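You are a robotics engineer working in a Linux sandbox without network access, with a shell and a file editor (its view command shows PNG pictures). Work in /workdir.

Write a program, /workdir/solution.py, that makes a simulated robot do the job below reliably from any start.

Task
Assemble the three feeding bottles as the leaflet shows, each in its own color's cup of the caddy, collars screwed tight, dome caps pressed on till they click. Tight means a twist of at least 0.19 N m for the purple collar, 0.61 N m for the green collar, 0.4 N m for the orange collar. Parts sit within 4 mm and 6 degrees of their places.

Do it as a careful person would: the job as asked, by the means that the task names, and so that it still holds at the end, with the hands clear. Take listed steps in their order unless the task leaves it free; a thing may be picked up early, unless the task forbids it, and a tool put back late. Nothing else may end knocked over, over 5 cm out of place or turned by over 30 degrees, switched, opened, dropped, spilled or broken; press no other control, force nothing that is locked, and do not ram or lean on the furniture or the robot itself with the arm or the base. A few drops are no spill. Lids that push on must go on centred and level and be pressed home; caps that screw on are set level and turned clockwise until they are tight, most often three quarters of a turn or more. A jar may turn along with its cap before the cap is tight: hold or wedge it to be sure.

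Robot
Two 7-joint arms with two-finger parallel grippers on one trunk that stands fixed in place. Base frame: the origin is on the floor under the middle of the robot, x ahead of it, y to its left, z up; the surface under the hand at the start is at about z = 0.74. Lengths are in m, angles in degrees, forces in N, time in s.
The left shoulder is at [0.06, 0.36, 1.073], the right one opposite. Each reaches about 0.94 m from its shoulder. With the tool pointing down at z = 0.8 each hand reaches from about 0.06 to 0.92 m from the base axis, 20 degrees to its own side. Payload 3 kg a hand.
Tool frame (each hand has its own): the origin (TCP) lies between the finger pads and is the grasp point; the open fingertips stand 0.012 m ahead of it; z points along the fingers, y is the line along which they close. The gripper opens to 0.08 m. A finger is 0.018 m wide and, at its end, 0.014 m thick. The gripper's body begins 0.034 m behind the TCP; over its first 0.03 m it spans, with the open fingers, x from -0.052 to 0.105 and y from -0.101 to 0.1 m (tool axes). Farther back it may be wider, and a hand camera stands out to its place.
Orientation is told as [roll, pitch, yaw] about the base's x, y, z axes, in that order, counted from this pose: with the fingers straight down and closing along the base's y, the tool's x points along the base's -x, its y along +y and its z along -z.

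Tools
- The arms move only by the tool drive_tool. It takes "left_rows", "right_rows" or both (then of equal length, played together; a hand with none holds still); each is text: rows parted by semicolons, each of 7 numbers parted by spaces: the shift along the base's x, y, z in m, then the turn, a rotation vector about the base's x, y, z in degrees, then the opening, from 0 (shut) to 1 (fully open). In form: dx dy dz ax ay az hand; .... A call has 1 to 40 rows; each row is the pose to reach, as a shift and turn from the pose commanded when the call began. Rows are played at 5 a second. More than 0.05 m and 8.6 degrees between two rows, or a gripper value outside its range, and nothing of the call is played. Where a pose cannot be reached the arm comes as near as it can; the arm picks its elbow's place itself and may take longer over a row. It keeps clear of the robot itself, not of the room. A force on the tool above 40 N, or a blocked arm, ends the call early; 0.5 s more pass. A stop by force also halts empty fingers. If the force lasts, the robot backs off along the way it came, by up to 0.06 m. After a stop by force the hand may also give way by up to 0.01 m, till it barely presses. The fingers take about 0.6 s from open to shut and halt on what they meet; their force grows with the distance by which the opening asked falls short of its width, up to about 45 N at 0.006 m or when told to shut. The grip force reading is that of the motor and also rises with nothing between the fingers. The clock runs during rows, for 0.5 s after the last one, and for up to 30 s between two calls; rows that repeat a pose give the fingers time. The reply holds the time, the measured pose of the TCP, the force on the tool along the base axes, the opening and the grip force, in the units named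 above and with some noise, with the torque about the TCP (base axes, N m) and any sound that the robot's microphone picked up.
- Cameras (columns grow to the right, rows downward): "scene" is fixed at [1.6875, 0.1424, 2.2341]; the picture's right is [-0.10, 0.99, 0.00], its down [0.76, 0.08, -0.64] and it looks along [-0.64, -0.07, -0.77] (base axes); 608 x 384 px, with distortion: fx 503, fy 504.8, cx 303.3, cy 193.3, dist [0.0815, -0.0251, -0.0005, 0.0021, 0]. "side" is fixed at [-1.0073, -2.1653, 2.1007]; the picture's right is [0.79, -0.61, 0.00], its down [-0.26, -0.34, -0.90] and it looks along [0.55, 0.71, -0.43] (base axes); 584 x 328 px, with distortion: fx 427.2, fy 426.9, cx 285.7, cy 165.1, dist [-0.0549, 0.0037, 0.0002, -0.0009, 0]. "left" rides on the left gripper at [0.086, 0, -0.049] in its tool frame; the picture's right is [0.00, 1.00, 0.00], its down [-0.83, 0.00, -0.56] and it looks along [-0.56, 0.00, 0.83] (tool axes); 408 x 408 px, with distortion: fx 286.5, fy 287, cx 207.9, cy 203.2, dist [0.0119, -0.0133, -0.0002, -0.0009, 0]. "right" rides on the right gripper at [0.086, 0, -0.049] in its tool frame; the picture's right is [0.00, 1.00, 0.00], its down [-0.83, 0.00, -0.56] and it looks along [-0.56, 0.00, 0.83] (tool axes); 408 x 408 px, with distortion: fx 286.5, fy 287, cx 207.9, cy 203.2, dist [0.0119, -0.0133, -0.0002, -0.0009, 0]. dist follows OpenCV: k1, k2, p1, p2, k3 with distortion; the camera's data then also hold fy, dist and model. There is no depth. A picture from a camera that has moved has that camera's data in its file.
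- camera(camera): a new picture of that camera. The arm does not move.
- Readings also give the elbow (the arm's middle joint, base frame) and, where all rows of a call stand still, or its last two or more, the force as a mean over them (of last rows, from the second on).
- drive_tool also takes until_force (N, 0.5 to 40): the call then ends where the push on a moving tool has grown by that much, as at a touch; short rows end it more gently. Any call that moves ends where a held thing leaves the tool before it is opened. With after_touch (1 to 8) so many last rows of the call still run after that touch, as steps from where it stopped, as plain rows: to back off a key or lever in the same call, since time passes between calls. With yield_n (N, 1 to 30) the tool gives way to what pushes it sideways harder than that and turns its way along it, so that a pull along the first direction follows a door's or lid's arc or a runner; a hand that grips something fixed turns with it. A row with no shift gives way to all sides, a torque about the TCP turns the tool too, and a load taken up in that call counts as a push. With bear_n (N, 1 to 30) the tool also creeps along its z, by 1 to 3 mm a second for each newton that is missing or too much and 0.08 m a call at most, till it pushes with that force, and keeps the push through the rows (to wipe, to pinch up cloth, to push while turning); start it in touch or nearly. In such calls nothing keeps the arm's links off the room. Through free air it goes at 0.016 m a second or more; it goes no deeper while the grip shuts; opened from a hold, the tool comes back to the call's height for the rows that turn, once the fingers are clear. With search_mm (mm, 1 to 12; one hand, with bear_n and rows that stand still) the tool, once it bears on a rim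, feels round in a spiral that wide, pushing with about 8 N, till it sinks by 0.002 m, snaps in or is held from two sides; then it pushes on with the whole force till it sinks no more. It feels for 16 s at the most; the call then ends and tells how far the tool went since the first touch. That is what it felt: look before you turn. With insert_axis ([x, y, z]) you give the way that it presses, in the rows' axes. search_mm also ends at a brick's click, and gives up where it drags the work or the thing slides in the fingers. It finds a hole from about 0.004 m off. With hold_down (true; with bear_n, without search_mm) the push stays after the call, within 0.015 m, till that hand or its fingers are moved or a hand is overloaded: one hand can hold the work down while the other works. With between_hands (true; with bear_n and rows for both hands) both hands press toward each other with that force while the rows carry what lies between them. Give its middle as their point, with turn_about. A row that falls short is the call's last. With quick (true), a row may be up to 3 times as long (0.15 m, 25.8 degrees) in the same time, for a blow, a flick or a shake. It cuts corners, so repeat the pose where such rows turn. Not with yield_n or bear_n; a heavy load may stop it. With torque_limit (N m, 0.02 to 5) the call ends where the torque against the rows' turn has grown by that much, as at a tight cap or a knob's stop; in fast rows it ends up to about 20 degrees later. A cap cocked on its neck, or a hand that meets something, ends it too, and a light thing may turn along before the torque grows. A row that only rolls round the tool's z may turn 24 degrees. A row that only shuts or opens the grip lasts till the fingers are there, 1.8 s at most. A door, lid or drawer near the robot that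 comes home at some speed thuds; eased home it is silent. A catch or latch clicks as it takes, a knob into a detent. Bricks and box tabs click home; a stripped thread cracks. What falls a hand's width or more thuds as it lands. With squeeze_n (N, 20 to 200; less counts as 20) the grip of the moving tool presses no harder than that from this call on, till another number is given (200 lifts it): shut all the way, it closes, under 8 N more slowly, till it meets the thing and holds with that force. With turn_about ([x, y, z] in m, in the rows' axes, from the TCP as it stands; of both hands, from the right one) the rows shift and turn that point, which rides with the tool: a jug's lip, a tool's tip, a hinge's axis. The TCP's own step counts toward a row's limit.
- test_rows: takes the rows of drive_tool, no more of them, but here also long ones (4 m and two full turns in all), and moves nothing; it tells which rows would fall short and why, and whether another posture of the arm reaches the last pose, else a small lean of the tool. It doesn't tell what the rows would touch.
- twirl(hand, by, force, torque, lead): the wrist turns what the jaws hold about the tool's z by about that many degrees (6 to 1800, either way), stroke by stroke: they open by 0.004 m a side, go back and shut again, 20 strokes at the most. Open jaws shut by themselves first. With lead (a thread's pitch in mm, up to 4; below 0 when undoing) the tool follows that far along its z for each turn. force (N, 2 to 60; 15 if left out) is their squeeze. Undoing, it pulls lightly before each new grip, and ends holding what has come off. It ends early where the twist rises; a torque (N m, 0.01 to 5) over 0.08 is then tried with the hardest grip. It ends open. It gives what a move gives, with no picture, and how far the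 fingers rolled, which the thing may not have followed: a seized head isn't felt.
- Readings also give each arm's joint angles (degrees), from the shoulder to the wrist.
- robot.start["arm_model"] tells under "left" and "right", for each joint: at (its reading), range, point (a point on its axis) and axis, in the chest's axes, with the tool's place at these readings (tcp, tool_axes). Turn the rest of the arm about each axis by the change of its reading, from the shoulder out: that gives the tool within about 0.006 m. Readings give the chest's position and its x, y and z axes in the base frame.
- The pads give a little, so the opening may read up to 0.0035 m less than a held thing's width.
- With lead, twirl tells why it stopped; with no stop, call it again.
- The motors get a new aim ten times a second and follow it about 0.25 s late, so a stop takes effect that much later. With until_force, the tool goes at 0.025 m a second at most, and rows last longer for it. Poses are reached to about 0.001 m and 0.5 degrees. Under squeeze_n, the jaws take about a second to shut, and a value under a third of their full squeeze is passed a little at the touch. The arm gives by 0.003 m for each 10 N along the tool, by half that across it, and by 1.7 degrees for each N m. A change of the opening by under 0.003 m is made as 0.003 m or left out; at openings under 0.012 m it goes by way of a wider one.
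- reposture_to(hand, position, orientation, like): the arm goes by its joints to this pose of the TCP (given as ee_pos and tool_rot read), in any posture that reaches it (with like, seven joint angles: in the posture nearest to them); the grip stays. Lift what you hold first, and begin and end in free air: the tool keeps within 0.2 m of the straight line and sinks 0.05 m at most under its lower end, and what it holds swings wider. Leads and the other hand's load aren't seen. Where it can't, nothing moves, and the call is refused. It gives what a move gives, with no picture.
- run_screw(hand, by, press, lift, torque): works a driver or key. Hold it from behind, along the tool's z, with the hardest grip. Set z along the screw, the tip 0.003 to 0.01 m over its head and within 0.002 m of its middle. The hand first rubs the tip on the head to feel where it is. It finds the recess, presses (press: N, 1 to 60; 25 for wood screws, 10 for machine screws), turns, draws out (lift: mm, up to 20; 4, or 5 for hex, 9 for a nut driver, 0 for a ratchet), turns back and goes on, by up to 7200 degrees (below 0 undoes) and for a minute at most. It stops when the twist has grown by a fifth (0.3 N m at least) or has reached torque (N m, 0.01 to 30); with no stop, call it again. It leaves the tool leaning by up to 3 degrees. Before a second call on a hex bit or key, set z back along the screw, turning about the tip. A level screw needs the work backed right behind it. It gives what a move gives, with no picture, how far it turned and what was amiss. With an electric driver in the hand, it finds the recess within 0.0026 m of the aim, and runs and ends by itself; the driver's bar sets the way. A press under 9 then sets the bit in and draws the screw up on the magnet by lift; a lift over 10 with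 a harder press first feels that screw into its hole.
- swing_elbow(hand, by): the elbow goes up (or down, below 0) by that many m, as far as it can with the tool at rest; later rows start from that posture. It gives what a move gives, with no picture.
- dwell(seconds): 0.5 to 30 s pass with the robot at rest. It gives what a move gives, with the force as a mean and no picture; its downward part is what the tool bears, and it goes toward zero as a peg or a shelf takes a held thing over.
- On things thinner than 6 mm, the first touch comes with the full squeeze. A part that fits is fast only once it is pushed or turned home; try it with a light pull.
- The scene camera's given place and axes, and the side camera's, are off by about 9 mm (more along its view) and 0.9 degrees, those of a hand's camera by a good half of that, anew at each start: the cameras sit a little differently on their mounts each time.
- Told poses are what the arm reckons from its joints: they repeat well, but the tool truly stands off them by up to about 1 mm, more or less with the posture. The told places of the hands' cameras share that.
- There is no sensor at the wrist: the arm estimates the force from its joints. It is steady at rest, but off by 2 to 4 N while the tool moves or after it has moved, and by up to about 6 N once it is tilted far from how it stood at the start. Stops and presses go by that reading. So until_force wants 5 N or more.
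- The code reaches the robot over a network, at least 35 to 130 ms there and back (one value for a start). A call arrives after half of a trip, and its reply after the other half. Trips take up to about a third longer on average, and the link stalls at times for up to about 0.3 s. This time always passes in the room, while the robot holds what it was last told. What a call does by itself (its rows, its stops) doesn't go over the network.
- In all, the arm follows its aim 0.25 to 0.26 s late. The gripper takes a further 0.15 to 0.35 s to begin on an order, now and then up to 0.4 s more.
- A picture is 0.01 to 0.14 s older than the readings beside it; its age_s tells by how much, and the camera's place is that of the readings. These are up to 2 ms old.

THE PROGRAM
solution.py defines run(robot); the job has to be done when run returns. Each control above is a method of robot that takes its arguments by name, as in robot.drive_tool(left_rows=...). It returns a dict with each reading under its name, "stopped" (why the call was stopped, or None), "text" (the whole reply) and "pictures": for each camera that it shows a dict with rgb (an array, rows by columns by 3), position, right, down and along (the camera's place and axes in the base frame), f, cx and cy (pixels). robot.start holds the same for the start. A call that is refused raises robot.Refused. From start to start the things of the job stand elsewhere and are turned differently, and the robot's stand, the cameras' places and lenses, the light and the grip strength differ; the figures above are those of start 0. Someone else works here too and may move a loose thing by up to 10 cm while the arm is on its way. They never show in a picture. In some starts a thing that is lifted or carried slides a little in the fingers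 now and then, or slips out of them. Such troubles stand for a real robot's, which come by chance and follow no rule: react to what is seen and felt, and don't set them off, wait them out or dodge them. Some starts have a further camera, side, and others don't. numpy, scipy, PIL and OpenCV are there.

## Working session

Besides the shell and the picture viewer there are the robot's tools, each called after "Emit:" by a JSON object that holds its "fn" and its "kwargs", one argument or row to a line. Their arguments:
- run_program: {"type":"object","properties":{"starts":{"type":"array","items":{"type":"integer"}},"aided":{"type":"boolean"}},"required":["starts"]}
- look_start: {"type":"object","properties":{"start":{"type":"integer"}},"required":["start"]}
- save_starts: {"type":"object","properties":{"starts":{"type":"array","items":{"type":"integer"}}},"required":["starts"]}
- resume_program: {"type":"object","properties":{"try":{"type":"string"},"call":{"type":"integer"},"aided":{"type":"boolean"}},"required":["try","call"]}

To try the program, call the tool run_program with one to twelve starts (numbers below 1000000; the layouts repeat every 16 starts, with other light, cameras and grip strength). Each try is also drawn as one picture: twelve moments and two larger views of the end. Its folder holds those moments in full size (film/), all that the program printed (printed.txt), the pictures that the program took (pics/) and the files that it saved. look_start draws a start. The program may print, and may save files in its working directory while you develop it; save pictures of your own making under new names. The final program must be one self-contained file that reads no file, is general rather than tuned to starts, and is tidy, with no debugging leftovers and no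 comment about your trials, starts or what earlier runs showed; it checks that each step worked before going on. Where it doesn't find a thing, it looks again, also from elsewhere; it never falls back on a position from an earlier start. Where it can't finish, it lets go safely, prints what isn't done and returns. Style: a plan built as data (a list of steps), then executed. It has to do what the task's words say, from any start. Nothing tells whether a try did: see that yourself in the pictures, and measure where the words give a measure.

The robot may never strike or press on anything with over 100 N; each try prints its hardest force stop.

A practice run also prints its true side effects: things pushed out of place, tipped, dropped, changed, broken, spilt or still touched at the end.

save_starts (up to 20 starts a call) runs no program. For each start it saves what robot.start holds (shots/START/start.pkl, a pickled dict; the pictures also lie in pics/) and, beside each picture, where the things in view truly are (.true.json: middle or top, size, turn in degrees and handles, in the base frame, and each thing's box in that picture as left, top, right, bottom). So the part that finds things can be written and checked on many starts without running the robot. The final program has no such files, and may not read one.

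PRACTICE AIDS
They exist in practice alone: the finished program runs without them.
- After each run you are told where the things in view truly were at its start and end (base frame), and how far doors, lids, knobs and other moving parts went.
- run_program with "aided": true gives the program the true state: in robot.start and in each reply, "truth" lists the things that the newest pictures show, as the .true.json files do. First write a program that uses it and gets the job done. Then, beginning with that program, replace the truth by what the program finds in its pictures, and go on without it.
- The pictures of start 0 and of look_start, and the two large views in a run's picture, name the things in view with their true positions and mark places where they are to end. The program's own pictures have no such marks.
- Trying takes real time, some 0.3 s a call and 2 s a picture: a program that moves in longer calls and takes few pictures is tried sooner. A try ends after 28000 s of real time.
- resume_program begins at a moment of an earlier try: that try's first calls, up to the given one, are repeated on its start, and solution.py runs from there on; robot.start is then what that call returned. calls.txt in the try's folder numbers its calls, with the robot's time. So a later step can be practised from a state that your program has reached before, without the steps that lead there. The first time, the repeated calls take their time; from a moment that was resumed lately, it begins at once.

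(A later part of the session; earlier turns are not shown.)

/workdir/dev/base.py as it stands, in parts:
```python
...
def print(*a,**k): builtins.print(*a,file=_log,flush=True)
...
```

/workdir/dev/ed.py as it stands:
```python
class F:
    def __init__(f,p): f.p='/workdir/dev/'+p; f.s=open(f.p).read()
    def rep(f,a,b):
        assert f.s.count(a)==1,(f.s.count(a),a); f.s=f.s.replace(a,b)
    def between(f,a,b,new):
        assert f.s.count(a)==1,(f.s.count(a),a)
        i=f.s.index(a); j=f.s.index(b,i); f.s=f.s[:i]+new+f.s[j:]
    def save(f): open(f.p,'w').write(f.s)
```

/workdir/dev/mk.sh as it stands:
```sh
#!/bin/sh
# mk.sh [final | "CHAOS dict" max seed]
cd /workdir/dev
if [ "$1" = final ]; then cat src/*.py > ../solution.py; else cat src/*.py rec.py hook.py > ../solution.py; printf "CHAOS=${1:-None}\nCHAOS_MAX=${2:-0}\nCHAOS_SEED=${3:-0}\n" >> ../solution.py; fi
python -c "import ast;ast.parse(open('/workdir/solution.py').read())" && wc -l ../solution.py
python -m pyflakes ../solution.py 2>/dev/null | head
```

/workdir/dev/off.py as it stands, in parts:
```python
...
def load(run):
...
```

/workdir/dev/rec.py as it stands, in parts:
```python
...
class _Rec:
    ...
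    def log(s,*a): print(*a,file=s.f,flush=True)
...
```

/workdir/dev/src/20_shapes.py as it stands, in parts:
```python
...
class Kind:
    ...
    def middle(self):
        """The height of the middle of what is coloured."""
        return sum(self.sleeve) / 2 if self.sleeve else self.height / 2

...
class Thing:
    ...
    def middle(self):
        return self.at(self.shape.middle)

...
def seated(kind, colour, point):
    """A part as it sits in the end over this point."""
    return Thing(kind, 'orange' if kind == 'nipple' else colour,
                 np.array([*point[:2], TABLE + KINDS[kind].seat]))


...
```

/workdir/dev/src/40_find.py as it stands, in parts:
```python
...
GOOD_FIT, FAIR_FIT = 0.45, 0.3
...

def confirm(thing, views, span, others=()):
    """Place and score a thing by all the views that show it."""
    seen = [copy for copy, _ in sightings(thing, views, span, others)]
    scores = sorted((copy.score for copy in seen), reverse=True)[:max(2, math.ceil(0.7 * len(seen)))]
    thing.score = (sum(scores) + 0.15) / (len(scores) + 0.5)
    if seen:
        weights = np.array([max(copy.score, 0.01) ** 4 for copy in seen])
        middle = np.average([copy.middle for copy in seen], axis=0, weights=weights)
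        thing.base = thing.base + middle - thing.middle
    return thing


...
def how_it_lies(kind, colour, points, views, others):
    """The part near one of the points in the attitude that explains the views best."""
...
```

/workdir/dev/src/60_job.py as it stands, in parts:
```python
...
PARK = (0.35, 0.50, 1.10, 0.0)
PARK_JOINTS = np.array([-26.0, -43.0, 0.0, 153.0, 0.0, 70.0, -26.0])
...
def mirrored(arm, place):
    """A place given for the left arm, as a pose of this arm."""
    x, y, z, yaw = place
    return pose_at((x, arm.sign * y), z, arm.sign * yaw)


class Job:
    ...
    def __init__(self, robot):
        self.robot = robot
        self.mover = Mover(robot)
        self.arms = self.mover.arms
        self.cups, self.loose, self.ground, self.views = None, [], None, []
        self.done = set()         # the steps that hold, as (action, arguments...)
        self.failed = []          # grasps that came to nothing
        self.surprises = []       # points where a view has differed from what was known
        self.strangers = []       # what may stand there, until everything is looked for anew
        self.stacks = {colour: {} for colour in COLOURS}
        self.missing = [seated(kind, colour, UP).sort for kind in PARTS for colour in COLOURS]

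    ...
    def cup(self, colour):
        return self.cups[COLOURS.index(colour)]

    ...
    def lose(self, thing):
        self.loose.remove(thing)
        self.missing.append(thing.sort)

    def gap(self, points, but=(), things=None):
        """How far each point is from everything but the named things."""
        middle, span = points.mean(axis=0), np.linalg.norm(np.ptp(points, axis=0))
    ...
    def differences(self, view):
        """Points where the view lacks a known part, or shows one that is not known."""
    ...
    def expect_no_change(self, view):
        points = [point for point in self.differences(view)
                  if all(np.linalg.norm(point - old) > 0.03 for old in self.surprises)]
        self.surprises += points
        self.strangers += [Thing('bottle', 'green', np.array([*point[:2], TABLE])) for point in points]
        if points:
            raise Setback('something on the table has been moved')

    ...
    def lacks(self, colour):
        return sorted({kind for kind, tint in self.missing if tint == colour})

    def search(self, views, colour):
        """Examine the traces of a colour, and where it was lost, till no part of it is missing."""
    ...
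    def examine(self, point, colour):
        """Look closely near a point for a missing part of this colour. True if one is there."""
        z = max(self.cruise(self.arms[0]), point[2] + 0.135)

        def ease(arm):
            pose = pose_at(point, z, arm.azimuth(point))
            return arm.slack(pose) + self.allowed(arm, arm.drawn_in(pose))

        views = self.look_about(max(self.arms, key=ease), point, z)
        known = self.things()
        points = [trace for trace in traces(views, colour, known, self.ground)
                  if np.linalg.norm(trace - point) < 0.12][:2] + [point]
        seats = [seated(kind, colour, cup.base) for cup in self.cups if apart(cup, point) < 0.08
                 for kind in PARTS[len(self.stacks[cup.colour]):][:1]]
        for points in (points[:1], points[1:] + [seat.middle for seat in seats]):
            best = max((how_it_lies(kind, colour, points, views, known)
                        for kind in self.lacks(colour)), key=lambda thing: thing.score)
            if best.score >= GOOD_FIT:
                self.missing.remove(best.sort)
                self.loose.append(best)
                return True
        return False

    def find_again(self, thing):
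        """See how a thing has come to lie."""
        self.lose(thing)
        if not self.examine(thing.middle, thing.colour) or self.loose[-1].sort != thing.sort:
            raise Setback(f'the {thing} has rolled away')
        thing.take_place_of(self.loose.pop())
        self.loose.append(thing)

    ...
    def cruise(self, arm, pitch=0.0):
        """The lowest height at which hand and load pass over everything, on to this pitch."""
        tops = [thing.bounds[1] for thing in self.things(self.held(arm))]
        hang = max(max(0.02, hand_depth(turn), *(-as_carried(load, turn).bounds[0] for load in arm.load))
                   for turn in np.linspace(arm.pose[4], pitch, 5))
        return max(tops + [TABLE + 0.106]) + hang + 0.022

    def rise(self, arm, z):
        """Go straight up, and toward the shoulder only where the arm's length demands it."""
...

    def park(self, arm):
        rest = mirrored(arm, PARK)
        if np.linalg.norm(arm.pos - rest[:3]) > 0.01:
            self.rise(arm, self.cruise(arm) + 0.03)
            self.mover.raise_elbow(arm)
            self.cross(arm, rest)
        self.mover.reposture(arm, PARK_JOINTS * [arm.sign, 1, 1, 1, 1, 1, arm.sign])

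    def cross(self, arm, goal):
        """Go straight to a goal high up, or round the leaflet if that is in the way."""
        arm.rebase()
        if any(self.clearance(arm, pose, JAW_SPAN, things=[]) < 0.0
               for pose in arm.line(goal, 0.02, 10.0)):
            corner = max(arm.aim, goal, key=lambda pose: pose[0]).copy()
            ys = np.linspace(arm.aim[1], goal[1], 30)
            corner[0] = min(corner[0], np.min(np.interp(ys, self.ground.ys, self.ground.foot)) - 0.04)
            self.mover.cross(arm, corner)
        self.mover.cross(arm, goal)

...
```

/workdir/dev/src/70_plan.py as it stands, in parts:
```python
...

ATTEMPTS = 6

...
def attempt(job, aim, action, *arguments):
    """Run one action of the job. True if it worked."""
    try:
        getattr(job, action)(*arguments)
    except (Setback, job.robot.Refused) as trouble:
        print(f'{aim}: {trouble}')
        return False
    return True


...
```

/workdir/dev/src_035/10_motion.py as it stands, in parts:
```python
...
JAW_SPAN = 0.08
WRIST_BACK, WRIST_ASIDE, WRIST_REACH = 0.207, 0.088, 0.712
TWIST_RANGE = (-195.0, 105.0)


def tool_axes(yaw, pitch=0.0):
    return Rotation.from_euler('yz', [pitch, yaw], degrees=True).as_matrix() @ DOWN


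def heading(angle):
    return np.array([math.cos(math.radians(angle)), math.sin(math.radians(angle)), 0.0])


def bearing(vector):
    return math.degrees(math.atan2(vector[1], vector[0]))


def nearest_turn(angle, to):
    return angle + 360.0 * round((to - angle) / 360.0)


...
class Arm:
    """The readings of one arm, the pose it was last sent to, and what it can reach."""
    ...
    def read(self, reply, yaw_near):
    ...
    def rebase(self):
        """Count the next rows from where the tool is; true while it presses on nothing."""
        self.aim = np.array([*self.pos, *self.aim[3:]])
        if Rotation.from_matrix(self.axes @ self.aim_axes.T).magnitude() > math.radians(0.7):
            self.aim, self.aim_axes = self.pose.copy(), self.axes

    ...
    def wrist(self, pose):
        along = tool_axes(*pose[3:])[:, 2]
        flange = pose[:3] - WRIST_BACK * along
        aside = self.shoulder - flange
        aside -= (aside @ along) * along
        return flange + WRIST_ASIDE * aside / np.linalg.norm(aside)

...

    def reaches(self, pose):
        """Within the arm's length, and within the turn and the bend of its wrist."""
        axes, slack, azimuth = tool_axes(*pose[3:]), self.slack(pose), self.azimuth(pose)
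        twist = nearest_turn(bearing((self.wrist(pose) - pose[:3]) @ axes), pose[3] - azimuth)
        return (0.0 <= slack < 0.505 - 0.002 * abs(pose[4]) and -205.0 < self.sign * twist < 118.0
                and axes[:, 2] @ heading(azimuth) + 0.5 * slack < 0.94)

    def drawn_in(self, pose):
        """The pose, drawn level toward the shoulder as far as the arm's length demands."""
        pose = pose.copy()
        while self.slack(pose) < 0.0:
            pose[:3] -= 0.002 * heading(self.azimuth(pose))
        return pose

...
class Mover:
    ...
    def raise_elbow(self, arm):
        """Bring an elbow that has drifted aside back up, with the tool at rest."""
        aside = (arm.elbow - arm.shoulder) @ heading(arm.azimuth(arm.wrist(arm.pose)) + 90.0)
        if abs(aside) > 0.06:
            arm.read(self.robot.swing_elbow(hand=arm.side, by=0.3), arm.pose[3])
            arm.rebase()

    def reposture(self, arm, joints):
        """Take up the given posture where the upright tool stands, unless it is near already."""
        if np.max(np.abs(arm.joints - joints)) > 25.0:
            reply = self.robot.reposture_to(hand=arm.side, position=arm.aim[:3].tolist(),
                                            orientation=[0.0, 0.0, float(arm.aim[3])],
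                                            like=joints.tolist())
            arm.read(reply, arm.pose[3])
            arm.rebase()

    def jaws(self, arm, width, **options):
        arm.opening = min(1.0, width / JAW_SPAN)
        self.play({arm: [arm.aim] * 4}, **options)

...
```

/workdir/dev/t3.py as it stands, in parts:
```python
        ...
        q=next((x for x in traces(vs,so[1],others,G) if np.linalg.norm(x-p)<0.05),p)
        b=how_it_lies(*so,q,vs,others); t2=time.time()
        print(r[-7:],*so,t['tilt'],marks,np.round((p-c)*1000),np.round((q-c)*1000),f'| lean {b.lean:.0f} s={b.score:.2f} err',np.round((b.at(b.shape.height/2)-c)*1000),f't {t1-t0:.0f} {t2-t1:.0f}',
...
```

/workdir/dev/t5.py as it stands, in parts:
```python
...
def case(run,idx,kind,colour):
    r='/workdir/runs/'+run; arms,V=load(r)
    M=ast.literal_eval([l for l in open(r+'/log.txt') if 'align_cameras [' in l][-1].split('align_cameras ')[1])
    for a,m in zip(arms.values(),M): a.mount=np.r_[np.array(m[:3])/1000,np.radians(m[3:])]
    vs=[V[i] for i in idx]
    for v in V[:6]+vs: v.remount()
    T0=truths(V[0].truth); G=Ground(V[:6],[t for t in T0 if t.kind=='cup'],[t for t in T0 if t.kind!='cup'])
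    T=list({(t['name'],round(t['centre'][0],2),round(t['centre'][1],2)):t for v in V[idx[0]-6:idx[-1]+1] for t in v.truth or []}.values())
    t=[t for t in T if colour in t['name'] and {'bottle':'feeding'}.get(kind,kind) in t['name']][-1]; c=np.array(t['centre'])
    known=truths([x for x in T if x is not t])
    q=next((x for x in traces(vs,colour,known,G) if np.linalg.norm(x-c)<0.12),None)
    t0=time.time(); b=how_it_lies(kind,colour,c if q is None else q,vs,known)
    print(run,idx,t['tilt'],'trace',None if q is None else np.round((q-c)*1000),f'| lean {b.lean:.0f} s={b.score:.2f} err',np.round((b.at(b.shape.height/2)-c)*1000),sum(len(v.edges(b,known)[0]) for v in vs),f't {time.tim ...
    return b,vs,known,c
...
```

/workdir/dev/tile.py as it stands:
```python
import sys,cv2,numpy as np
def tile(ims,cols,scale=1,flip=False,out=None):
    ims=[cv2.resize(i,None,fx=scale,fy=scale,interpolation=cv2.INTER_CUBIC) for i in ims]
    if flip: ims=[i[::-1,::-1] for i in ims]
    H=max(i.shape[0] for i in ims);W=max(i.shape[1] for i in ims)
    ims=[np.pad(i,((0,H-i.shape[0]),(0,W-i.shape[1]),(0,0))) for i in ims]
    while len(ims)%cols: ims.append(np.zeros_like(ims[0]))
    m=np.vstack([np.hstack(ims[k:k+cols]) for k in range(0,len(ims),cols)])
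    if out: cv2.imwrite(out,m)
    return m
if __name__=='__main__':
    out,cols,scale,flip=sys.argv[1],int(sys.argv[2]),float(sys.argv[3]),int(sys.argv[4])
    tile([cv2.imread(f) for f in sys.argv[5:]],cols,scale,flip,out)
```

```bash
cd /workdir/dev; python - <<'E'
from ed import F
f=F('src/60_job.py')
f.between('        seats = [seated(kind, colour, cup.base) for cup','    def find_again(','''        points += [seated(kind, colour, cup.base).middle for cup in self.cups
                   for kind in PARTS[len(self.stacks[cup.colour]):][:1]
                   if near_any(point, [cup.middle], 0.08)]
        found = []
        for starts in (points[:1], points[1:]):
            if starts and not any(thing.score > 0.7 for thing in found):
                found += [how_it_lies(kind, colour, starts, views, known) for kind in self.lacks(colour)]
        best = max(found, key=lambda thing: thing.score)
        if best.score >= GOOD_FIT:
            self.missing.remove(best.sort)
            self.loose.append(best)
        return best.score >= GOOD_FIT

''')
f.rep('''        self.missing.append(thing.sort)

    def gap''','''        self.missing.append(thing.sort)
        self.last_seen[thing.colour] = [np.array([*thing.middle[:2], TABLE + 0.03])]

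    def gap''')
f.rep('''        self.stacks = {colour: {} for colour in COLOURS}
''','''        self.last_seen = {}       # where a part of each colour was last lost
        self.empty = {colour: [] for colour in COLOURS}     # where one was looked for in vain
        self.stacks = {colour: {} for colour in COLOURS}
''')
f.rep('''        points = [point for point in self.differences(view)
                  if all(np.linalg.norm(point - old) > 0.03 for old in self.surprises)]
''','''        points = [point for point in self.differences(view)
                  if not near_any(point, self.surprises, 0.03)]
''')
f.between('    def park(self, arm):','    def cross(self, arm, goal):','''    def park(self, arm):
        """Bring the arm to its rest; by its joints if the straight way fails it high up."""
        rest = mirrored(arm, PARK)
        if np.linalg.norm(arm.pos - rest[:3]) > 0.01:
            try:
                self.rise(arm, self.cruise(arm) + 0.03)
                self.mover.raise_elbow(arm)
                self.cross(arm, rest)
            except Setback:
                if arm.pos[2] < self.cruise(arm) - 0.03:
                    raise
        self.mover.reposture(arm, rest, PARK_JOINTS * [arm.sign, 1, 1, 1, 1, 1, arm.sign])

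''')
f.save()
f=F('src/40_find.py')
f.rep('''def confirm(''','''def near_any(point, others, within):
    return any(np.linalg.norm((point - other)[:2]) < within for other in others)


def confirm(''')
f.save()
f=F('src/10_motion.py')
f.between('    def reposture(self','    def jaws(','''    def reposture(self, arm, pose, joints):
        """Go by the joints to an upright pose in the given posture, unless the arm is there."""
        if np.max(np.abs(arm.joints - joints)) > 45.0 or np.linalg.norm(arm.pos - pose[:3]) > 0.01:
            reply = self.robot.reposture_to(hand=arm.side, position=pose[:3].tolist(),
                                            orientation=[0.0, 0.0, float(pose[3])],
                                            like=joints.tolist())
            arm.read(reply, pose[3])
            arm.rebase()

''')
f.rep('''WRIST_BACK, WRIST_ASIDE, WRIST_REACH = 0.207, 0.088, 0.712
''','''WRIST_BACK, WRIST_ASIDE, WRIST_REACH = 0.207, 0.088, 0.712
UPPER_ARM, FOREARM, FOREARM_KINK = 0.3266, 0.3928, 12.1
''')
f.between('    def reaches(self','    def drawn_in(','''    def underside(self, pose):
        """The way that the forearm's underside faces, with the elbow up."""
        way = self.wrist(pose) - self.shoulder
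        length = np.linalg.norm(way)
        corner = (length ** 2 + FOREARM ** 2 - UPPER_ARM ** 2) / (2 * length * FOREARM)
        dip = math.acos(min(corner, 1.0)) - math.asin(way[2] / length) + math.radians(FOREARM_KINK)
        return -math.sin(dip) * heading(bearing(way)) - math.cos(dip) * UP

    def reaches(self, pose):
        """Within the arm's length, and within the turn and the backward bend of its wrist."""
        axes, slack, azimuth = tool_axes(*pose[3:]), self.slack(pose), self.azimuth(pose)
        twist = nearest_turn(bearing((self.wrist(pose) - pose[:3]) @ axes), pose[3] - azimuth)
        return (0.0 <= slack < 0.505 - 0.002 * abs(pose[4]) and -205.0 < self.sign * twist < 118.0
                and axes[:, 2] @ self.underside(pose) > -0.25)

''')
f.save()
E
sed -i 's/how_it_lies(kind,colour,c if q is None else q,vs,known)/how_it_lies(kind,colour,[c if q is None else q]+[seated(kind,colour,x.base).middle for x in known if x.kind=="cup" and x.colour==colour],vs,known)/' t5.py; sed -i 's/how_it_lies(\*so,q,vs,others)/how_it_lies(*so,[q],vs,others)/' t3.py; python t5.py & python - <<'E'
from off import *
T=pickle.load(open('/workdir/runs/033_start14/tests.pkl','rb'))
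a=Arm('left',pickle.load(open('/workdir/shots/14/start.pkl','rb')))
import re,collections
C=collections.Counter()
for pose,n,txt in T:
    ok='every row' in txt; why=re.search(r'\(row \d+: ([^;(]*)',txt)
    C[(a.reaches(pose),ok,why.group(1) if why and a.reaches(pose) else '')]+=1
print(C)
E
wait
```

```text
Counter({(np.True_, True, ''): 437, (False, True, ''): 397, (np.False_, False, ''): 66})
036_start0 [86, 87, 88] 22 trace [  25. -103.  -45.] | lean 27 s=0.58 err [ 0. -4. -3.] 144 t 14
036_start0 [89, 90, 91] 22 trace [-30.  26.  -8.] | lean 24 s=0.64 err [-1. -2. -2.] 122 t 14
036_start0 [98, 99, 100] 22 trace [  27. -103.  -48.] | lean 27 s=0.58 err [-0. -4. -3.] 147 t 14
036_start10 [75, 76, 77] 0 trace None | lean 2 s=0.73 err [-1. -1.  1.] 95 t 14
```

```bash
cd /workdir/dev; python - <<'E'
from off import *
T=pickle.load(open('/workdir/runs/033_start14/tests.pkl','rb'))
a=Arm('left',pickle.load(open('/workdir/shots/14/start.pkl','rb')))
import re,collections
C=collections.Counter()
for pose,n,txt in T:
    ok='every row' in txt; axes=tool_axes(*pose[3:]); s=a.slack(pose); az=a.azimuth(pose)
    twist = nearest_turn(bearing((a.wrist(pose) - pose[:3]) @ axes), pose[3] - az)
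    k='slack' if not 0<=s<0.505-0.002*abs(pose[4]) else 'twist' if not -205<twist<118 else 'under %.1f'%(axes[:,2]@a.underside(pose)) if axes[:,2]@a.underside(pose)<0 else 'ok'
    C[(k,ok)]+=1
for k in sorted(C): print(k,C[k])
E
cat plan.py | head -60
```

```text
('ok', True) 365
('slack', False) 21
('slack', True) 38
('twist', False) 38
('twist', True) 230
('under -0.0', True) 19
('under -0.1', True) 28
('under -0.2', True) 25
('under -0.3', True) 36
('under -0.4', True) 18
('under -0.5', True) 27
('under -0.6', True) 19
('under -0.7', True) 16
('under -0.8', False) 2
('under -0.8', True) 13
('under -0.9', False) 4
('under -1.0', False) 1
# planning only, with true places
from off import *
import json
class R:
    Refused=Exception
    def __init__(s,n): s.start=pickle.load(open(f'/workdir/shots/{n}/start.pkl','rb'))
class G(Ground):
    def __init__(s,leaf):
        s.xs,s.ys=(np.arange(lo,hi,CELL) for lo,hi in AREA.T)
        s.cells=np.stack(np.meshgrid(s.xs,s.ys,[TABLE],indexing='ij'),-1)[:,:,0]
        c=np.array(leaf['centre']); al=heading(leaf['yaw']); n=np.cross(UP,al); n*=np.sign(n[0])
        f=c-n*0.0965; s.foot=np.where(np.abs(s.ys-f[1])<0.22,f[0]+(s.ys-f[1])*al[0]/al[1],1.05)
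        s.top=(s.cells[...,0]>0.3)&(np.abs(s.cells[...,1])<0.55)&(s.cells[...,0]<s.foot[None])
LEAF={}
for r in RUNS:
    for sh in pickle.load(open(r+'/shots.pkl','rb')):
        for t in sh['truth'] or []:
            if t['name']=='leaflet': LEAF[int(r.split('start')[1])%16]=t
print({k:(v['centre'],v['yaw']) for k,v in LEAF.items()})
for n in eval(sys.argv[1]):
    T={}
    for f in glob.glob(f'/workdir/shots/{n}/pics/*.true.json'):
        d=json.load(open(f)); d=d if isinstance(d,list) else d['things']
        for t in d: T[(t['name'],tuple(t.get('centre',t.get('middle'))))]=dict(t,centre=t.get('centre',t.get('middle')),tilt=0)
    T=list(T.values()); j=Job(R(n)); th=truths(T); j.cups=[t for t in th if t.kind=='cup']; j.loose=[t for t in th if t.kind!='cup']
    j.ground=G(([t for t in T if t['name']=='leaflet']+[LEAF.get(n,dict(centre=[1.0,0,0.87],yaw=-90))])[0]); out=[]; t0=time.time()
    def take(arm,thing,pose,sq=0):
        out.append(f'{arm.side[0].upper()}:{thing}'+(f'@{pose[4]:.0f}' if pose[4] else '')+(f'(room {j.clearance(arm,pose,j.opening(thing,pose),[thing])*1000:.0f})' if j.clearance(arm,pose,j.opening(thing,pose),[thing])<0.008 else ''))
        arm.pos=pose[:3]; arm.axes=tool_axes(*pose[3:]); arm.pose=pose; j.hold(arm,[thing])
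    def set_down(arm,takers):
        thing=arm.load[0][0]; pose=j.free_spot(arm,takers); arm.pos=pose[:3]; arm.axes=tool_axes(*pose[3:]); j.carry(arm); arm.load=[]; thing.axis=UP; thing.pinch=None
        out.append(f'->{thing.base[:2]}')
    j.take=take; j.set_down=set_down
    print(n,len(j.loose),[''.join(a.side[0] for a in j.serving(c.base)) for c in j.cups])
    if not all(j.serving(c.base) for c in j.cups): continue
    try:
        for kind in PARTS:
            for col in COLOURS:
                if kind=='bottle':
                    k=len(out); j.make_room(col)
                    if len(out)>k: out.insert(k,'ROOM')
                k=len(out); arm,th=j.fetch(kind,col); arm.load=[]; th.pinch=None
                if len(out)==k+1 and 'room' not in out[-1]: out.pop()
                j.loose.remove(th); th.base=np.array([*j.cup(col).base[:2],TABLE+th.shape.seat]); j.stacks[col][kind]=th
    except Setback as e: out.append(f'!! {e}')
    print('    ',' '.join(out),f'{time.time()-t0:.0f}s')
```

```bash
cd /workdir/dev; sed -i 's/self.underside(pose) > -0.25/self.underside(pose) > -0.35/' src/10_motion.py; (python plan.py "range(16)" | tail -n +2 | paste - - | cut -c1-260) & python t3.py | awk '{print}' | cut -c1-130; wait
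```

```text
0 12 ['lr', 'rl', 'r']	     L:orange bottle ->[0.42 0.2 ] R:orange bottle R:purple collar@-12 ->[ 0.82 -0.26] R:purple collar 5s
1 12 ['l', 'lr', 'rl']	      5s
2 12 ['', '', '']	3 12 ['rl', 'r', 'r']
     L:orange bottle@-12 ->[0.68 0.08] R:orange bottle 5s	4 12 ['lr', 'lr', 'l']
     R:nipple ->[ 0.54 -0.24] L:nipple R:orange collar ->[ 0.54 -0.24] L:orange collar 4s	5 12 ['rl', 'r', 'r']
     L:orange bottle ->[0.64 0.14] R:orange bottle 5s	6 12 ['rl', 'rl', 'rl']
      4s	7 12 ['rl', 'r', 'r']
     L:orange bottle ->[0.54 0.  ] R:orange bottle 5s	8 12 ['r', 'rl', 'rl']
     L:nipple@-12 ->[0.8 0.2] L:nipple L:purple dome ->[0.56 0.22] R:purple dome 4s	9 12 ['l', 'rl', 'r']
     R:purple collar ->[ 0.5  -0.24] L:purple collar R:orange collar@-22 ->[ 0.82 -0.32] R:orange collar 4s	10 12 ['l', 'rl', 'r']
     L:orange bottle ->[0.58 0.2 ] R:orange bottle R:green dome@-12 ->[ 0.82 -0.3 ] R:green dome 5s	11 12 ['rl', 'rl', 'r']
     R:green dome@-12 ->[ 0.8  -0.48] R:green dome 5s	12 12 ['rl', 'rl', 'rl']
      4s	13 12 ['rl', 'rl', 'r']
     ROOM R:nipple ->[ 0.82 -0.34] L:orange bottle ->[0.62 0.16] R:orange bottle 5s	14 12 ['lr', 'lr', 'lr']
     L:green collar@54(room 8) ->[0.8  0.24] L:green collar 4s	15 12 ['lr', 'rl', 'r']
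     L:purple bottle@-12 ->[0.82 0.26] L:purple bottle L:orange bottle ->[0.4 0.2] R:orange bottle L:orange dome ->[0.54 0.24] R:orange dome 5s	
_start1 bottle purple 90 *xxoxxx [21.  6.  7.] [-3. 17. -1.] | lean 90 s=0.75 err [1. 0. 0.] t 1 3 [0.34 0.03]
_start1 nipple orange 115 *ooxxxx [-2.  8.  4.] [-4.  7.  8.] | lean 115 s=0.76 err [-1.  1. -0.] t 0 3 
_start1 bottle green 90 **xxxx [-5. -6.  4.] [-21.  -4.  -1.] | lean 90 s=0.82 err [-2.  1.  1.] t 0 3 [0.46 0.02]
_start1 nipple orange 115 o*oxxxx [-2.  7.  4.] [2. 7. 5.] | lean 115 s=0.79 err [ 1. -1. -0.] t 1 3 
_start1 bottle orange 90 oo*xxxx [ -9. -13.   8.] [ -0. -16.  -1.] | lean 90 s=0.92 err [0. 1. 0.] t 0 3 [0.33 0.01]
_start1 dome purple 180 oxx*xxx [17.  6. -4.] [-3. -1.  7.] | lean 180 s=0.87 err [-2.  1.  1.] t 0 3 
_start1 collar orange 0 ooo*xxxx [ -5. -10.   7.] [-3.  2.  5.] | lean 0 s=0.94 err [-1.  1. -0.] t 0 4 
_start1 dome orange 0 oo*oxxxxxxx [2. 0. 3.] [ 4. -1.  3.] | lean 0 s=0.78 err [ 1. -0.  0.] t 1 4 
start12 bottle purple 90 *xox [  5. -17.   7.] [-12. -13.   1.] | lean 90 s=0.75 err [-1. -0.  0.] t 0 4 [0.57 0.02]
start12 nipple orange 0 * [ 0. -3. -5.] [ 3. -2. -2.] | lean 0 s=0.77 err [ 2. -1.  1.] t 0 3 
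start12 bottle green 90 *xxxxxxxx [ 5. -6.  0.] [11. -8. -0.] | lean 90 s=0.84 err [ 2. -0.  0.] t 0 3 [0.56 0.02]
start12 nipple orange 0 *x [ 1.  1. -5.] [-1.  1. -3.] | lean 0 s=0.96 err [-1.  0.  1.] t 0 3 
start12 nipple orange 0 *x [-0. -0. -5.] [ 1. -0. -4.] | lean 0 s=0.95 err [ 1. -1.  1.] t 1 3 
start12 dome purple 180 ox*x [-2. -1.  4.] [ 0. -2.  7.] | lean 180 s=0.79 err [ 2. -1.  1.] t 0 4 
start12 collar green 0 ox*xxxxxxxxx [-3.  1.  6.] [-7. -0.  8.] | lean 0 s=0.93 err [-0.  0. -0.] t 1 3 
_start6 bottle orange 90 o*x*xxo [-13.   7.  13.] [-14.   5.  -1.] | lean 90 s=0.88 err [-1. -0.  0.] t 1 2 [0.42 0.01]
_start6 dome purple 171 *xxx [ 1. 15. -1.] [-3.  5.  3.] | lean 180 s=0.62 err [ 1.  1. -2.] t 0 10 
_start6 collar green 90 o*xxx [11. -5. -4.] [-2.  1.  0.] | lean 90 s=0.93 err [-0.  0.  0.] t 0 3 
_start6 dome green 133 *oxxx [5. 1. 3.] [ 1.  1. -1.] | lean 133 s=0.88 err [ 1.  1. -0.] t 0 3 
_start6 collar orange 180 *oxoxxo [0. 2. 6.] [-2. -3.  6.] | lean 180 s=0.99 err [ 1.  0. -0.] t 0 3 
_start7 bottle purple 90 **xx [  8. -15.   4.] [ -9. -13.   2.] | lean 90 s=0.80 err [-0. -0.  0.] t 0 2 [0.38 0.01]
_start7 nipple orange 0 o*oxxxx [ 2.  2. -6.] [ 2. -0. -5.] | lean 0 s=0.95 err [ 2. -0.  1.] t 0 2 
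_start7 bottle orange 90 *oxxx [-8.  7.  9.] [-11.   3.  -0.] | lean 90 s=0.87 err [-1. -0.  0.] t 0 3 [0.45 0.01]
_start7 nipple orange 115 o*xxx [2. 8. 7.] [1. 7. 8.] | lean 115 s=0.83 err [ 2. -0. -0.] t 0 2 
_start7 collar purple 0 o*oxxx [-5.  0. 10.] [-4.  0.  6.] | lean 0 s=0.80 err [ 2.  0. -0.] t 0 4 
_start7 collar green 0 *xxxxxxxxxxxxxxxxxxx [ 1. -3.  6.] [-2. -3.  5.] | lean 0 s=0.88 err [-0.  1. -0.] t 0 3 
_start7 dome orange 0 o*oxxx [-0. -3.  3.] [ 2. -0.  3.] | lean 0 s=0.88 err [-1. -1.  0.] t 0 4 
```

```bash
cd /workdir/dev; python - <<'E'
from ed import F
f=F('src/70_plan.py')
f.rep('ATTEMPTS = 6','ATTEMPTS = 8')
f.rep('except (Setback, job.robot.Refused) as trouble:','except (Setback, job.robot.Refused, ValueError) as trouble:')
f.save()
f=F('hook.py')
f.rep('''                raise
''','''                raise
            except Exception as e:
                if not getattr(e,'told',0): rob.log('!! EXC in',name,repr(e),_tb.format_exc()); e.told=1
                raise
''')
f.save()
E
./mk.sh "dict(bottle=0.5,nipple=0.5,stop=11)" 4 101
```

```text
2110 ../solution.py
```

Emit:
{"fn": "run_program", "kwargs": {
  "starts": [0,5,7,8,10,11],
  "aided": true
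}}

```text
start 0: the program ran to its end; ended at 889 s after 497 calls; force stops 0; side effects: none; picture: runs/038_start0/film.png
truly, at the start (base frame, m): bottle caddy middle [0.682, -0.078, 0.758], turned -102.0 degrees; purple feeding bottle middle [0.669, 0.267, 0.793], turned 149.0 degrees; bottle nipple middle [0.441, -0.01, 0.762], turned -59.0 degrees; green feeding bottle middle [0.532, -0.329, 0.793], turned 37.0 degrees; bottle nipple middle [0.529, 0.16, 0.762], turned 173.0 degrees; orange feeding bottle middle [0.631, 0.386, 0.793], turned 165.0 degrees; bottle nipple middle [0.474, -0.155, 0.762], turned -87.0 degrees; purple collar middle [0.863, -0.267, 0.752], turned -164.0 degrees; purple dome cap middle [0.605, 0.172, 0.76], turned -12.0 degrees; green collar middle [0.708, 0.176, 0.752], turned -33.0 degrees; green dome cap middle [0.664, -0.326, 0.76], turned 128.0 degrees; orange collar middle [0.389, -0.326, 0.752], turned -81.0 degrees; orange dome cap middle [0.567, -0.058, 0.76], turned 15.0 degrees
truly, at the end (base frame, m): bottle caddy middle [0.682, -0.078, 0.758], turned -102.0 degrees; purple feeding bottle middle [0.699, 0.004, 0.802], turned 128.0 degrees; bottle nipple middle [0.682, -0.078, 0.872], turned -54.0 degrees; green feeding bottle middle [0.681, -0.079, 0.802], turned 39.0 degrees; bottle nipple middle [0.665, -0.162, 0.872], turned 116.0 degrees; orange feeding bottle middle [0.666, -0.162, 0.802], turned 98.0 degrees; bottle nipple middle [0.699, 0.004, 0.872], turned -84.0 degrees; purple collar middle [0.863, -0.267, 0.752], turned -164.0 degrees; purple dome cap middle [0.605, 0.172, 0.76], turned -12.0 degrees; green collar middle [0.708, 0.176, 0.752], turned -33.0 degrees; green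 dome cap middle [0.664, -0.326, 0.76], turned 128.0 degrees; orange collar middle [0.389, -0.326, 0.752], turned -81.0 degrees; orange dome cap middle [0.486, -0.003, 0.76], turned 56.0 degrees
bottle on the purple cup: test drop of purple bottle 1
bottle on the green cup: test drop of green bottle 1
nipple on the purple cup: test drop of nipple 1
nipple on the orange cup: test drop of nipple 1
nipple on the orange cup: something on the table has been moved
Done.

start 5: the program ran to its end; ended at 2872 s after 1625 calls; force stops 0; side effects: none; picture: runs/038_start5/film.png
truly, at the start (base frame, m): bottle caddy middle [0.708, -0.162, 0.758], turned -86.0 degrees; purple feeding bottle middle [0.524, 0.257, 0.793], turned -48.0 degrees; bottle nipple middle [0.801, -0.292, 0.762], turned 97.0 degrees; green feeding bottle middle [0.585, -0.207, 0.793], turned -152.0 degrees; bottle nipple middle [0.599, -0.096, 0.762], turned 144.0 degrees; orange feeding bottle middle [0.689, 0.163, 0.793], turned 26.0 degrees; bottle nipple middle [0.48, 0.004, 0.762], turned -89.0 degrees; purple collar middle [0.454, -0.232, 0.752], turned 154.0 degrees; purple dome cap middle [0.708, 0.035, 0.76], turned 12.0 degrees; green collar middle [0.531, 0.164, 0.752], turned -91.0 degrees; green dome cap middle [0.586, -0.465, 0.76], turned -78.0 degrees; orange collar middle [0.721, -0.437, 0.752], turned 162.0 degrees; orange dome cap middle [0.443, -0.118, 0.76], turned -2.0 degrees; leaflet middle [0.914, -0.04, 0.873], turned -91.0 degrees
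truly, at the end (base frame, m): bottle caddy middle [0.708, -0.162, 0.758], turned -86.0 degrees; purple feeding bottle middle [0.701, -0.078, 0.802], turned -70.0 degrees; bottle nipple middle [0.708, -0.163, 0.872], turned 98.0 degrees; green feeding bottle middle [0.708, -0.163, 0.802], turned -130.0 degrees; bottle nipple middle [0.701, -0.079, 0.872], turned 151.0 degrees; orange feeding bottle middle [0.428, -0.399, 0.768], turned -96.0 degrees; bottle nipple middle [0.48, 0.001, 0.762], turned -91.0 degrees; purple collar middle [0.454, -0.232, 0.752], turned 154.0 degrees; purple dome cap middle [0.708, 0.035, 0.76], turned 12.0 degrees; green collar middle [0.531, 0.164, 0.752], turned -91.0 degrees; green dome cap middle [0.586, -0.465, 0.76], turned -78.0 degrees; orange collar middle [0.721, -0.437, 0.752], turned 162.0 degrees; orange dome cap middle [0.443, -0.118, 0.76], turned -2.0 degrees
bottle on the orange cup: test drop of orange bottle 1
bottle on the orange cup: something on the table has been moved
bottle on the orange cup: test drop of orange bottle 1
bottle on the orange cup: the bottle cannot be taken upright
bottle on the orange cup: the bottle cannot be taken upright
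bottle on the orange cup: the bottle cannot be taken upright
bottle on the orange cup: the bottle cannot be taken upright
bottle on the orange cup: the bottle cannot be taken upright
nipple on the purple cup: test drop of nipple 1
nipple on the purple cup: there is no room for the hand over the purple cup
nipple on the purple cup: there is no room for the hand over the purple cup
nipple on the purple cup: there is no room for the hand over the purple cup
nipple on the purple cup: there is no room for the hand over the purple cup
nipple on the purple cup: there is no room for the hand over the purple cup
nipple on the purple cup: there is no room for the hand over the purple cup
nipple on the purple cup: there is no room for the hand over the purple cup
Not done: bottle on the orange cup; nipple on the purple cup; nipple on the orange cup

start 7: the program ran to its end; ended at 1406 s after 741 calls; force stops 0; side effects: none; picture: runs/038_start7/film.png
truly, at the start (base frame, m): bottle caddy middle [0.715, -0.095, 0.758], turned -90.0 degrees; purple feeding bottle middle [0.624, 0.242, 0.793], turned -17.0 degrees; bottle nipple middle [0.694, -0.376, 0.762], turned 12.0 degrees; green feeding bottle middle [0.356, -0.265, 0.793], turned -13.0 degrees; bottle nipple middle [0.756, 0.252, 0.762], turned -42.0 degrees; orange feeding bottle middle [0.75, 0.134, 0.793], turned -179.0 degrees; bottle nipple middle [0.562, -0.345, 0.762], turned -59.0 degrees; purple collar middle [0.736, -0.295, 0.752], turned -91.0 degrees; purple dome cap middle [0.611, -0.197, 0.76], turned -48.0 degrees; green collar middle [0.615, 0.081, 0.752], turned 148.0 degrees; green dome cap middle [0.502, -0.123, 0.76], turned -23.0 degrees; orange collar middle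 [0.846, -0.355, 0.752], turned 111.0 degrees; orange dome cap middle [0.532, 0.169, 0.76], turned -102.0 degrees; leaflet middle [0.934, -0.022, 0.873], turned -93.0 degrees
truly, at the end (base frame, m): bottle caddy middle [0.715, -0.095, 0.758], turned -90.0 degrees; purple feeding bottle middle [0.714, -0.01, 0.802], turned -35.0 degrees; bottle nipple middle [0.715, -0.095, 0.872], turned 55.0 degrees; green feeding bottle middle [0.716, -0.094, 0.802], turned 6.0 degrees; bottle nipple middle [0.799, -0.117, 0.754], turned 76.0 degrees; orange feeding bottle middle [-0.476, 0.438, 0.028], turned 75.0 degrees; bottle nipple middle [0.715, -0.01, 0.872], turned 6.0 degrees; purple collar middle [0.736, -0.295, 0.752], turned -91.0 degrees; purple dome cap middle [0.611, -0.197, 0.76], turned -48.0 degrees; green collar middle [0.615, 0.081, 0.752], turned 148.0 degrees; green dome cap middle [0.427, -0.143, 0.76], turned -60.0 degrees; orange collar middle [0.846, -0.355, 0.752], turned 111.0 degrees; orange dome cap middle [0.532, 0.169, 0.76], turned -102.0 degrees
bottle on the green cup: test drop of green bottle 1
bottle on the orange cup: test drop of orange bottle 1
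bottle on the orange cup: stopped in row 1 (right hand): the held thing left the tool; the commanded pose is now the measured one
bottle on the orange cup: stopped in row 5 (right hand): the held thing left the tool; the commanded pose is now the measured one
bottle on the orange cup: no bottle is in sight
bottle on the orange cup: no bottle is in sight
bottle on the orange cup: no bottle is in sight
bottle on the orange cup: no bottle is in sight
bottle on the orange cup: no bottle is in sight
nipple on the purple cup: test drop of nipple 1
nipple on the purple cup: test drop of nipple 1
Not done: bottle on the orange cup; nipple on the orange cup

start 8: the program ran to its end; ended at 825 s after 472 calls; force stops 0; side effects: none; picture: runs/038_start8/film.png
truly, at the start (base frame, m): bottle caddy middle [0.723, -0.055, 0.758], turned 143.0 degrees; purple feeding bottle middle [0.463, -0.054, 0.793], turned 158.0 degrees; bottle nipple middle [0.743, -0.384, 0.762], turned -36.0 degrees; green feeding bottle middle [0.831, -0.238, 0.793], turned -76.0 degrees; bottle nipple middle [0.858, 0.205, 0.762], turned -142.0 degrees; orange feeding bottle middle [0.693, 0.184, 0.793], turned -133.0 degrees; bottle nipple middle [0.63, -0.277, 0.762], turned -67.0 degrees; purple collar middle [0.436, -0.322, 0.752], turned -142.0 degrees; purple dome cap middle [0.596, 0.323, 0.76], turned 128.0 degrees; green collar middle [0.534, 0.031, 0.752], turned -86.0 degrees; green dome cap middle [0.537, -0.296, 0.76], turned 6.0 degrees; orange collar middle [0.74, -0.289, 0.752], turned 14.0 degrees; orange dome cap middle [0.465, -0.169, 0.76], turned -145.0 degrees; leaflet middle [0.979, -0.06, 0.873], turned -91.0 degrees
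truly, at the end (base frame, m): bottle caddy middle [0.723, -0.054, 0.758], turned 143.0 degrees; purple feeding bottle middle [0.791, -0.106, 0.802], turned -146.0 degrees; bottle nipple middle [0.722, -0.055, 0.872], turned -19.0 degrees; green feeding bottle middle [0.722, -0.055, 0.802], turned -100.0 degrees; bottle nipple middle [0.653, -0.004, 0.872], turned -159.0 degrees; orange feeding bottle middle [0.653, -0.004, 0.802], turned -148.0 degrees; bottle nipple middle [0.791, -0.106, 0.872], turned -58.0 degrees; purple collar middle [0.436, -0.322, 0.752], turned -142.0 degrees; purple dome cap middle [0.596, 0.323, 0.76], turned 128.0 degrees; green collar middle [0.534, 0.031, 0.752], turned -86.0 degrees; green dome cap middle [0.537, -0.296, 0.76], turned 6.0 degrees; orange collar middle [0.74, -0.289, 0.752], turned 14.0 degrees; orange dome cap middle [0.465, -0.169, 0.76], turned -145.0 degrees
bottle on the purple cup: test drop of purple bottle 1
bottle on the purple cup: something on the table has been moved
bottle on the purple cup: stopped in row 3 (right hand): the held thing left the tool; the commanded pose is now the measured one
bottle on the purple cup: test drop of purple bottle 1
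bottle on the green cup: the green bottle is not where it was
Done.

start 10: the program ran to its end; ended at 1180 s after 628 calls; force stops 0; side effects: none; picture: runs/038_start10/film.png
truly, at the start (base frame, m): bottle caddy middle [0.739, -0.014, 0.758], turned -101.0 degrees; purple feeding bottle middle [0.551, 0.107, 0.793], turned -99.0 degrees; bottle nipple middle [0.517, 0.027, 0.762], turned -10.0 degrees; green feeding bottle middle [0.56, -0.356, 0.793], turned 86.0 degrees; bottle nipple middle [0.688, 0.167, 0.762], turned -108.0 degrees; orange feeding bottle middle [0.712, 0.303, 0.793], turned -62.0 degrees; bottle nipple middle [0.584, -0.256, 0.762], turned -119.0 degrees; purple collar middle [0.625, -0.074, 0.752], turned -92.0 degrees; purple dome cap middle [0.528, 0.336, 0.76], turned 49.0 degrees; green collar middle [0.798, 0.238, 0.752], turned -3.0 degrees; green dome cap middle [0.852, -0.292, 0.76], turned 25.0 degrees; orange collar middle [0.723, -0.293, 0.752], turned -162.0 degrees; orange dome cap middle [0.406, 0.08, 0.76], turned -23.0 degrees
truly, at the end (base frame, m): bottle caddy middle [0.74, -0.014, 0.758], turned -101.0 degrees; purple feeding bottle middle [0.757, 0.07, 0.802], turned 108.0 degrees; bottle nipple middle [0.74, -0.015, 0.872], turned -23.0 degrees; green feeding bottle middle [0.74, -0.014, 0.802], turned -8.0 degrees; bottle nipple middle [0.757, 0.07, 0.872], turned -113.0 degrees; orange feeding bottle middle [0.723, -0.098, 0.802], turned -97.0 degrees; bottle nipple middle [0.722, -0.098, 0.872], turned -99.0 degrees; purple collar middle [0.625, -0.074, 0.752], turned -92.0 degrees; purple dome cap middle [0.528, 0.336, 0.76], turned 49.0 degrees; green collar middle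 [0.798, 0.238, 0.752], turned -3.0 degrees; green dome cap middle [0.852, -0.292, 0.76], turned 25.0 degrees; orange collar middle [0.723, -0.293, 0.752], turned -162.0 degrees; orange dome cap middle [0.406, 0.08, 0.76], turned -23.0 degrees
bottle on the purple cup: test drop of purple bottle 1
bottle on the green cup: something on the table has been moved
bottle on the green cup: test drop of green bottle 1
bottle on the green cup: test drop of green bottle 1
bottle on the green cup: test drop of green bottle 1
bottle on the green cup: the green bottle is not where it was
Done.

start 11: the program ran to its end; ended at 1538 s after 860 calls; force stops 0; side effects: none; picture: runs/038_start11/film.png
truly, at the start (base frame, m): bottle caddy middle [0.63, -0.122, 0.758], turned -82.0 degrees; purple feeding bottle middle [0.66, 0.065, 0.793], turned 12.0 degrees; bottle nipple middle [0.439, -0.482, 0.762], turned 71.0 degrees; green feeding bottle middle [0.518, -0.281, 0.793], turned 5.0 degrees; bottle nipple middle [0.643, 0.223, 0.762], turned -89.0 degrees; orange feeding bottle middle [0.774, -0.131, 0.793], turned 59.0 degrees; bottle nipple middle [0.802, -0.253, 0.762], turned -151.0 degrees; purple collar middle [0.532, -0.496, 0.752], turned -139.0 degrees; purple dome cap middle [0.567, 0.203, 0.76], turned 170.0 degrees; green collar middle [0.741, -0.005, 0.752], turned -12.0 degrees; green dome cap middle [0.853, -0.543, 0.76], turned 115.0 degrees; orange collar middle [0.791, -0.363, 0.752], turned 54.0 degrees; orange dome cap middle [0.576, 0.066, 0.76], turned 114.0 degrees
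truly, at the end (base frame, m): bottle caddy middle [0.63, -0.122, 0.758], turned -82.0 degrees; purple feeding bottle middle [0.619, -0.038, 0.802], turned 3.0 degrees; bottle nipple middle [0.646, -0.198, 0.872], turned 132.0 degrees; green feeding bottle middle [0.632, -0.121, 0.802], turned 39.0 degrees; bottle nipple middle [0.619, -0.038, 0.872], turned -111.0 degrees; orange feeding bottle middle [0.642, -0.206, 0.802], turned 77.0 degrees; bottle nipple middle [0.4, -0.062, 0.762], turned -153.0 degrees; purple collar middle [0.532, -0.496, 0.752], turned -139.0 degrees; purple dome cap middle [0.567, 0.203, 0.76], turned 170.0 degrees; green collar middle [0.741, -0.005, 0.752], turned -12.0 degrees; green dome cap middle [0.853, -0.543, 0.76], turned 115.0 degrees; orange collar middle [0.791, -0.363, 0.752], turned 54.0 degrees; orange dome cap middle [0.576, 0.066, 0.76], turned 114.0 degrees
nipple on the green cup: test drop of nipple 1
nipple on the green cup: there is no room for the hand over the green cup
nipple on the green cup: there is no room for the hand over the green cup
nipple on the green cup: there is no room for the hand over the green cup
nipple on the green cup: there is no room for the hand over the green cup
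nipple on the green cup: there is no room for the hand over the green cup
nipple on the green cup: there is no room for the hand over the green cup
nipple on the green cup: there is no room for the hand over the green cup
nipple on the orange cup: test drop of nipple 1
nipple on the orange cup: there is no room for the hand over the orange cup
nipple on the orange cup: there is no room for the hand over the orange cup
nipple on the orange cup: there is no room for the hand over the orange cup
nipple on the orange cup: something on the table has been moved
nipple on the orange cup: there is no room for the hand over the orange cup
nipple on the orange cup: there is no room for the hand over the orange cup
nipple on the orange cup: there is no room for the hand over the orange cup
Not done: nipple on the green cup; nipple on the orange cup
```

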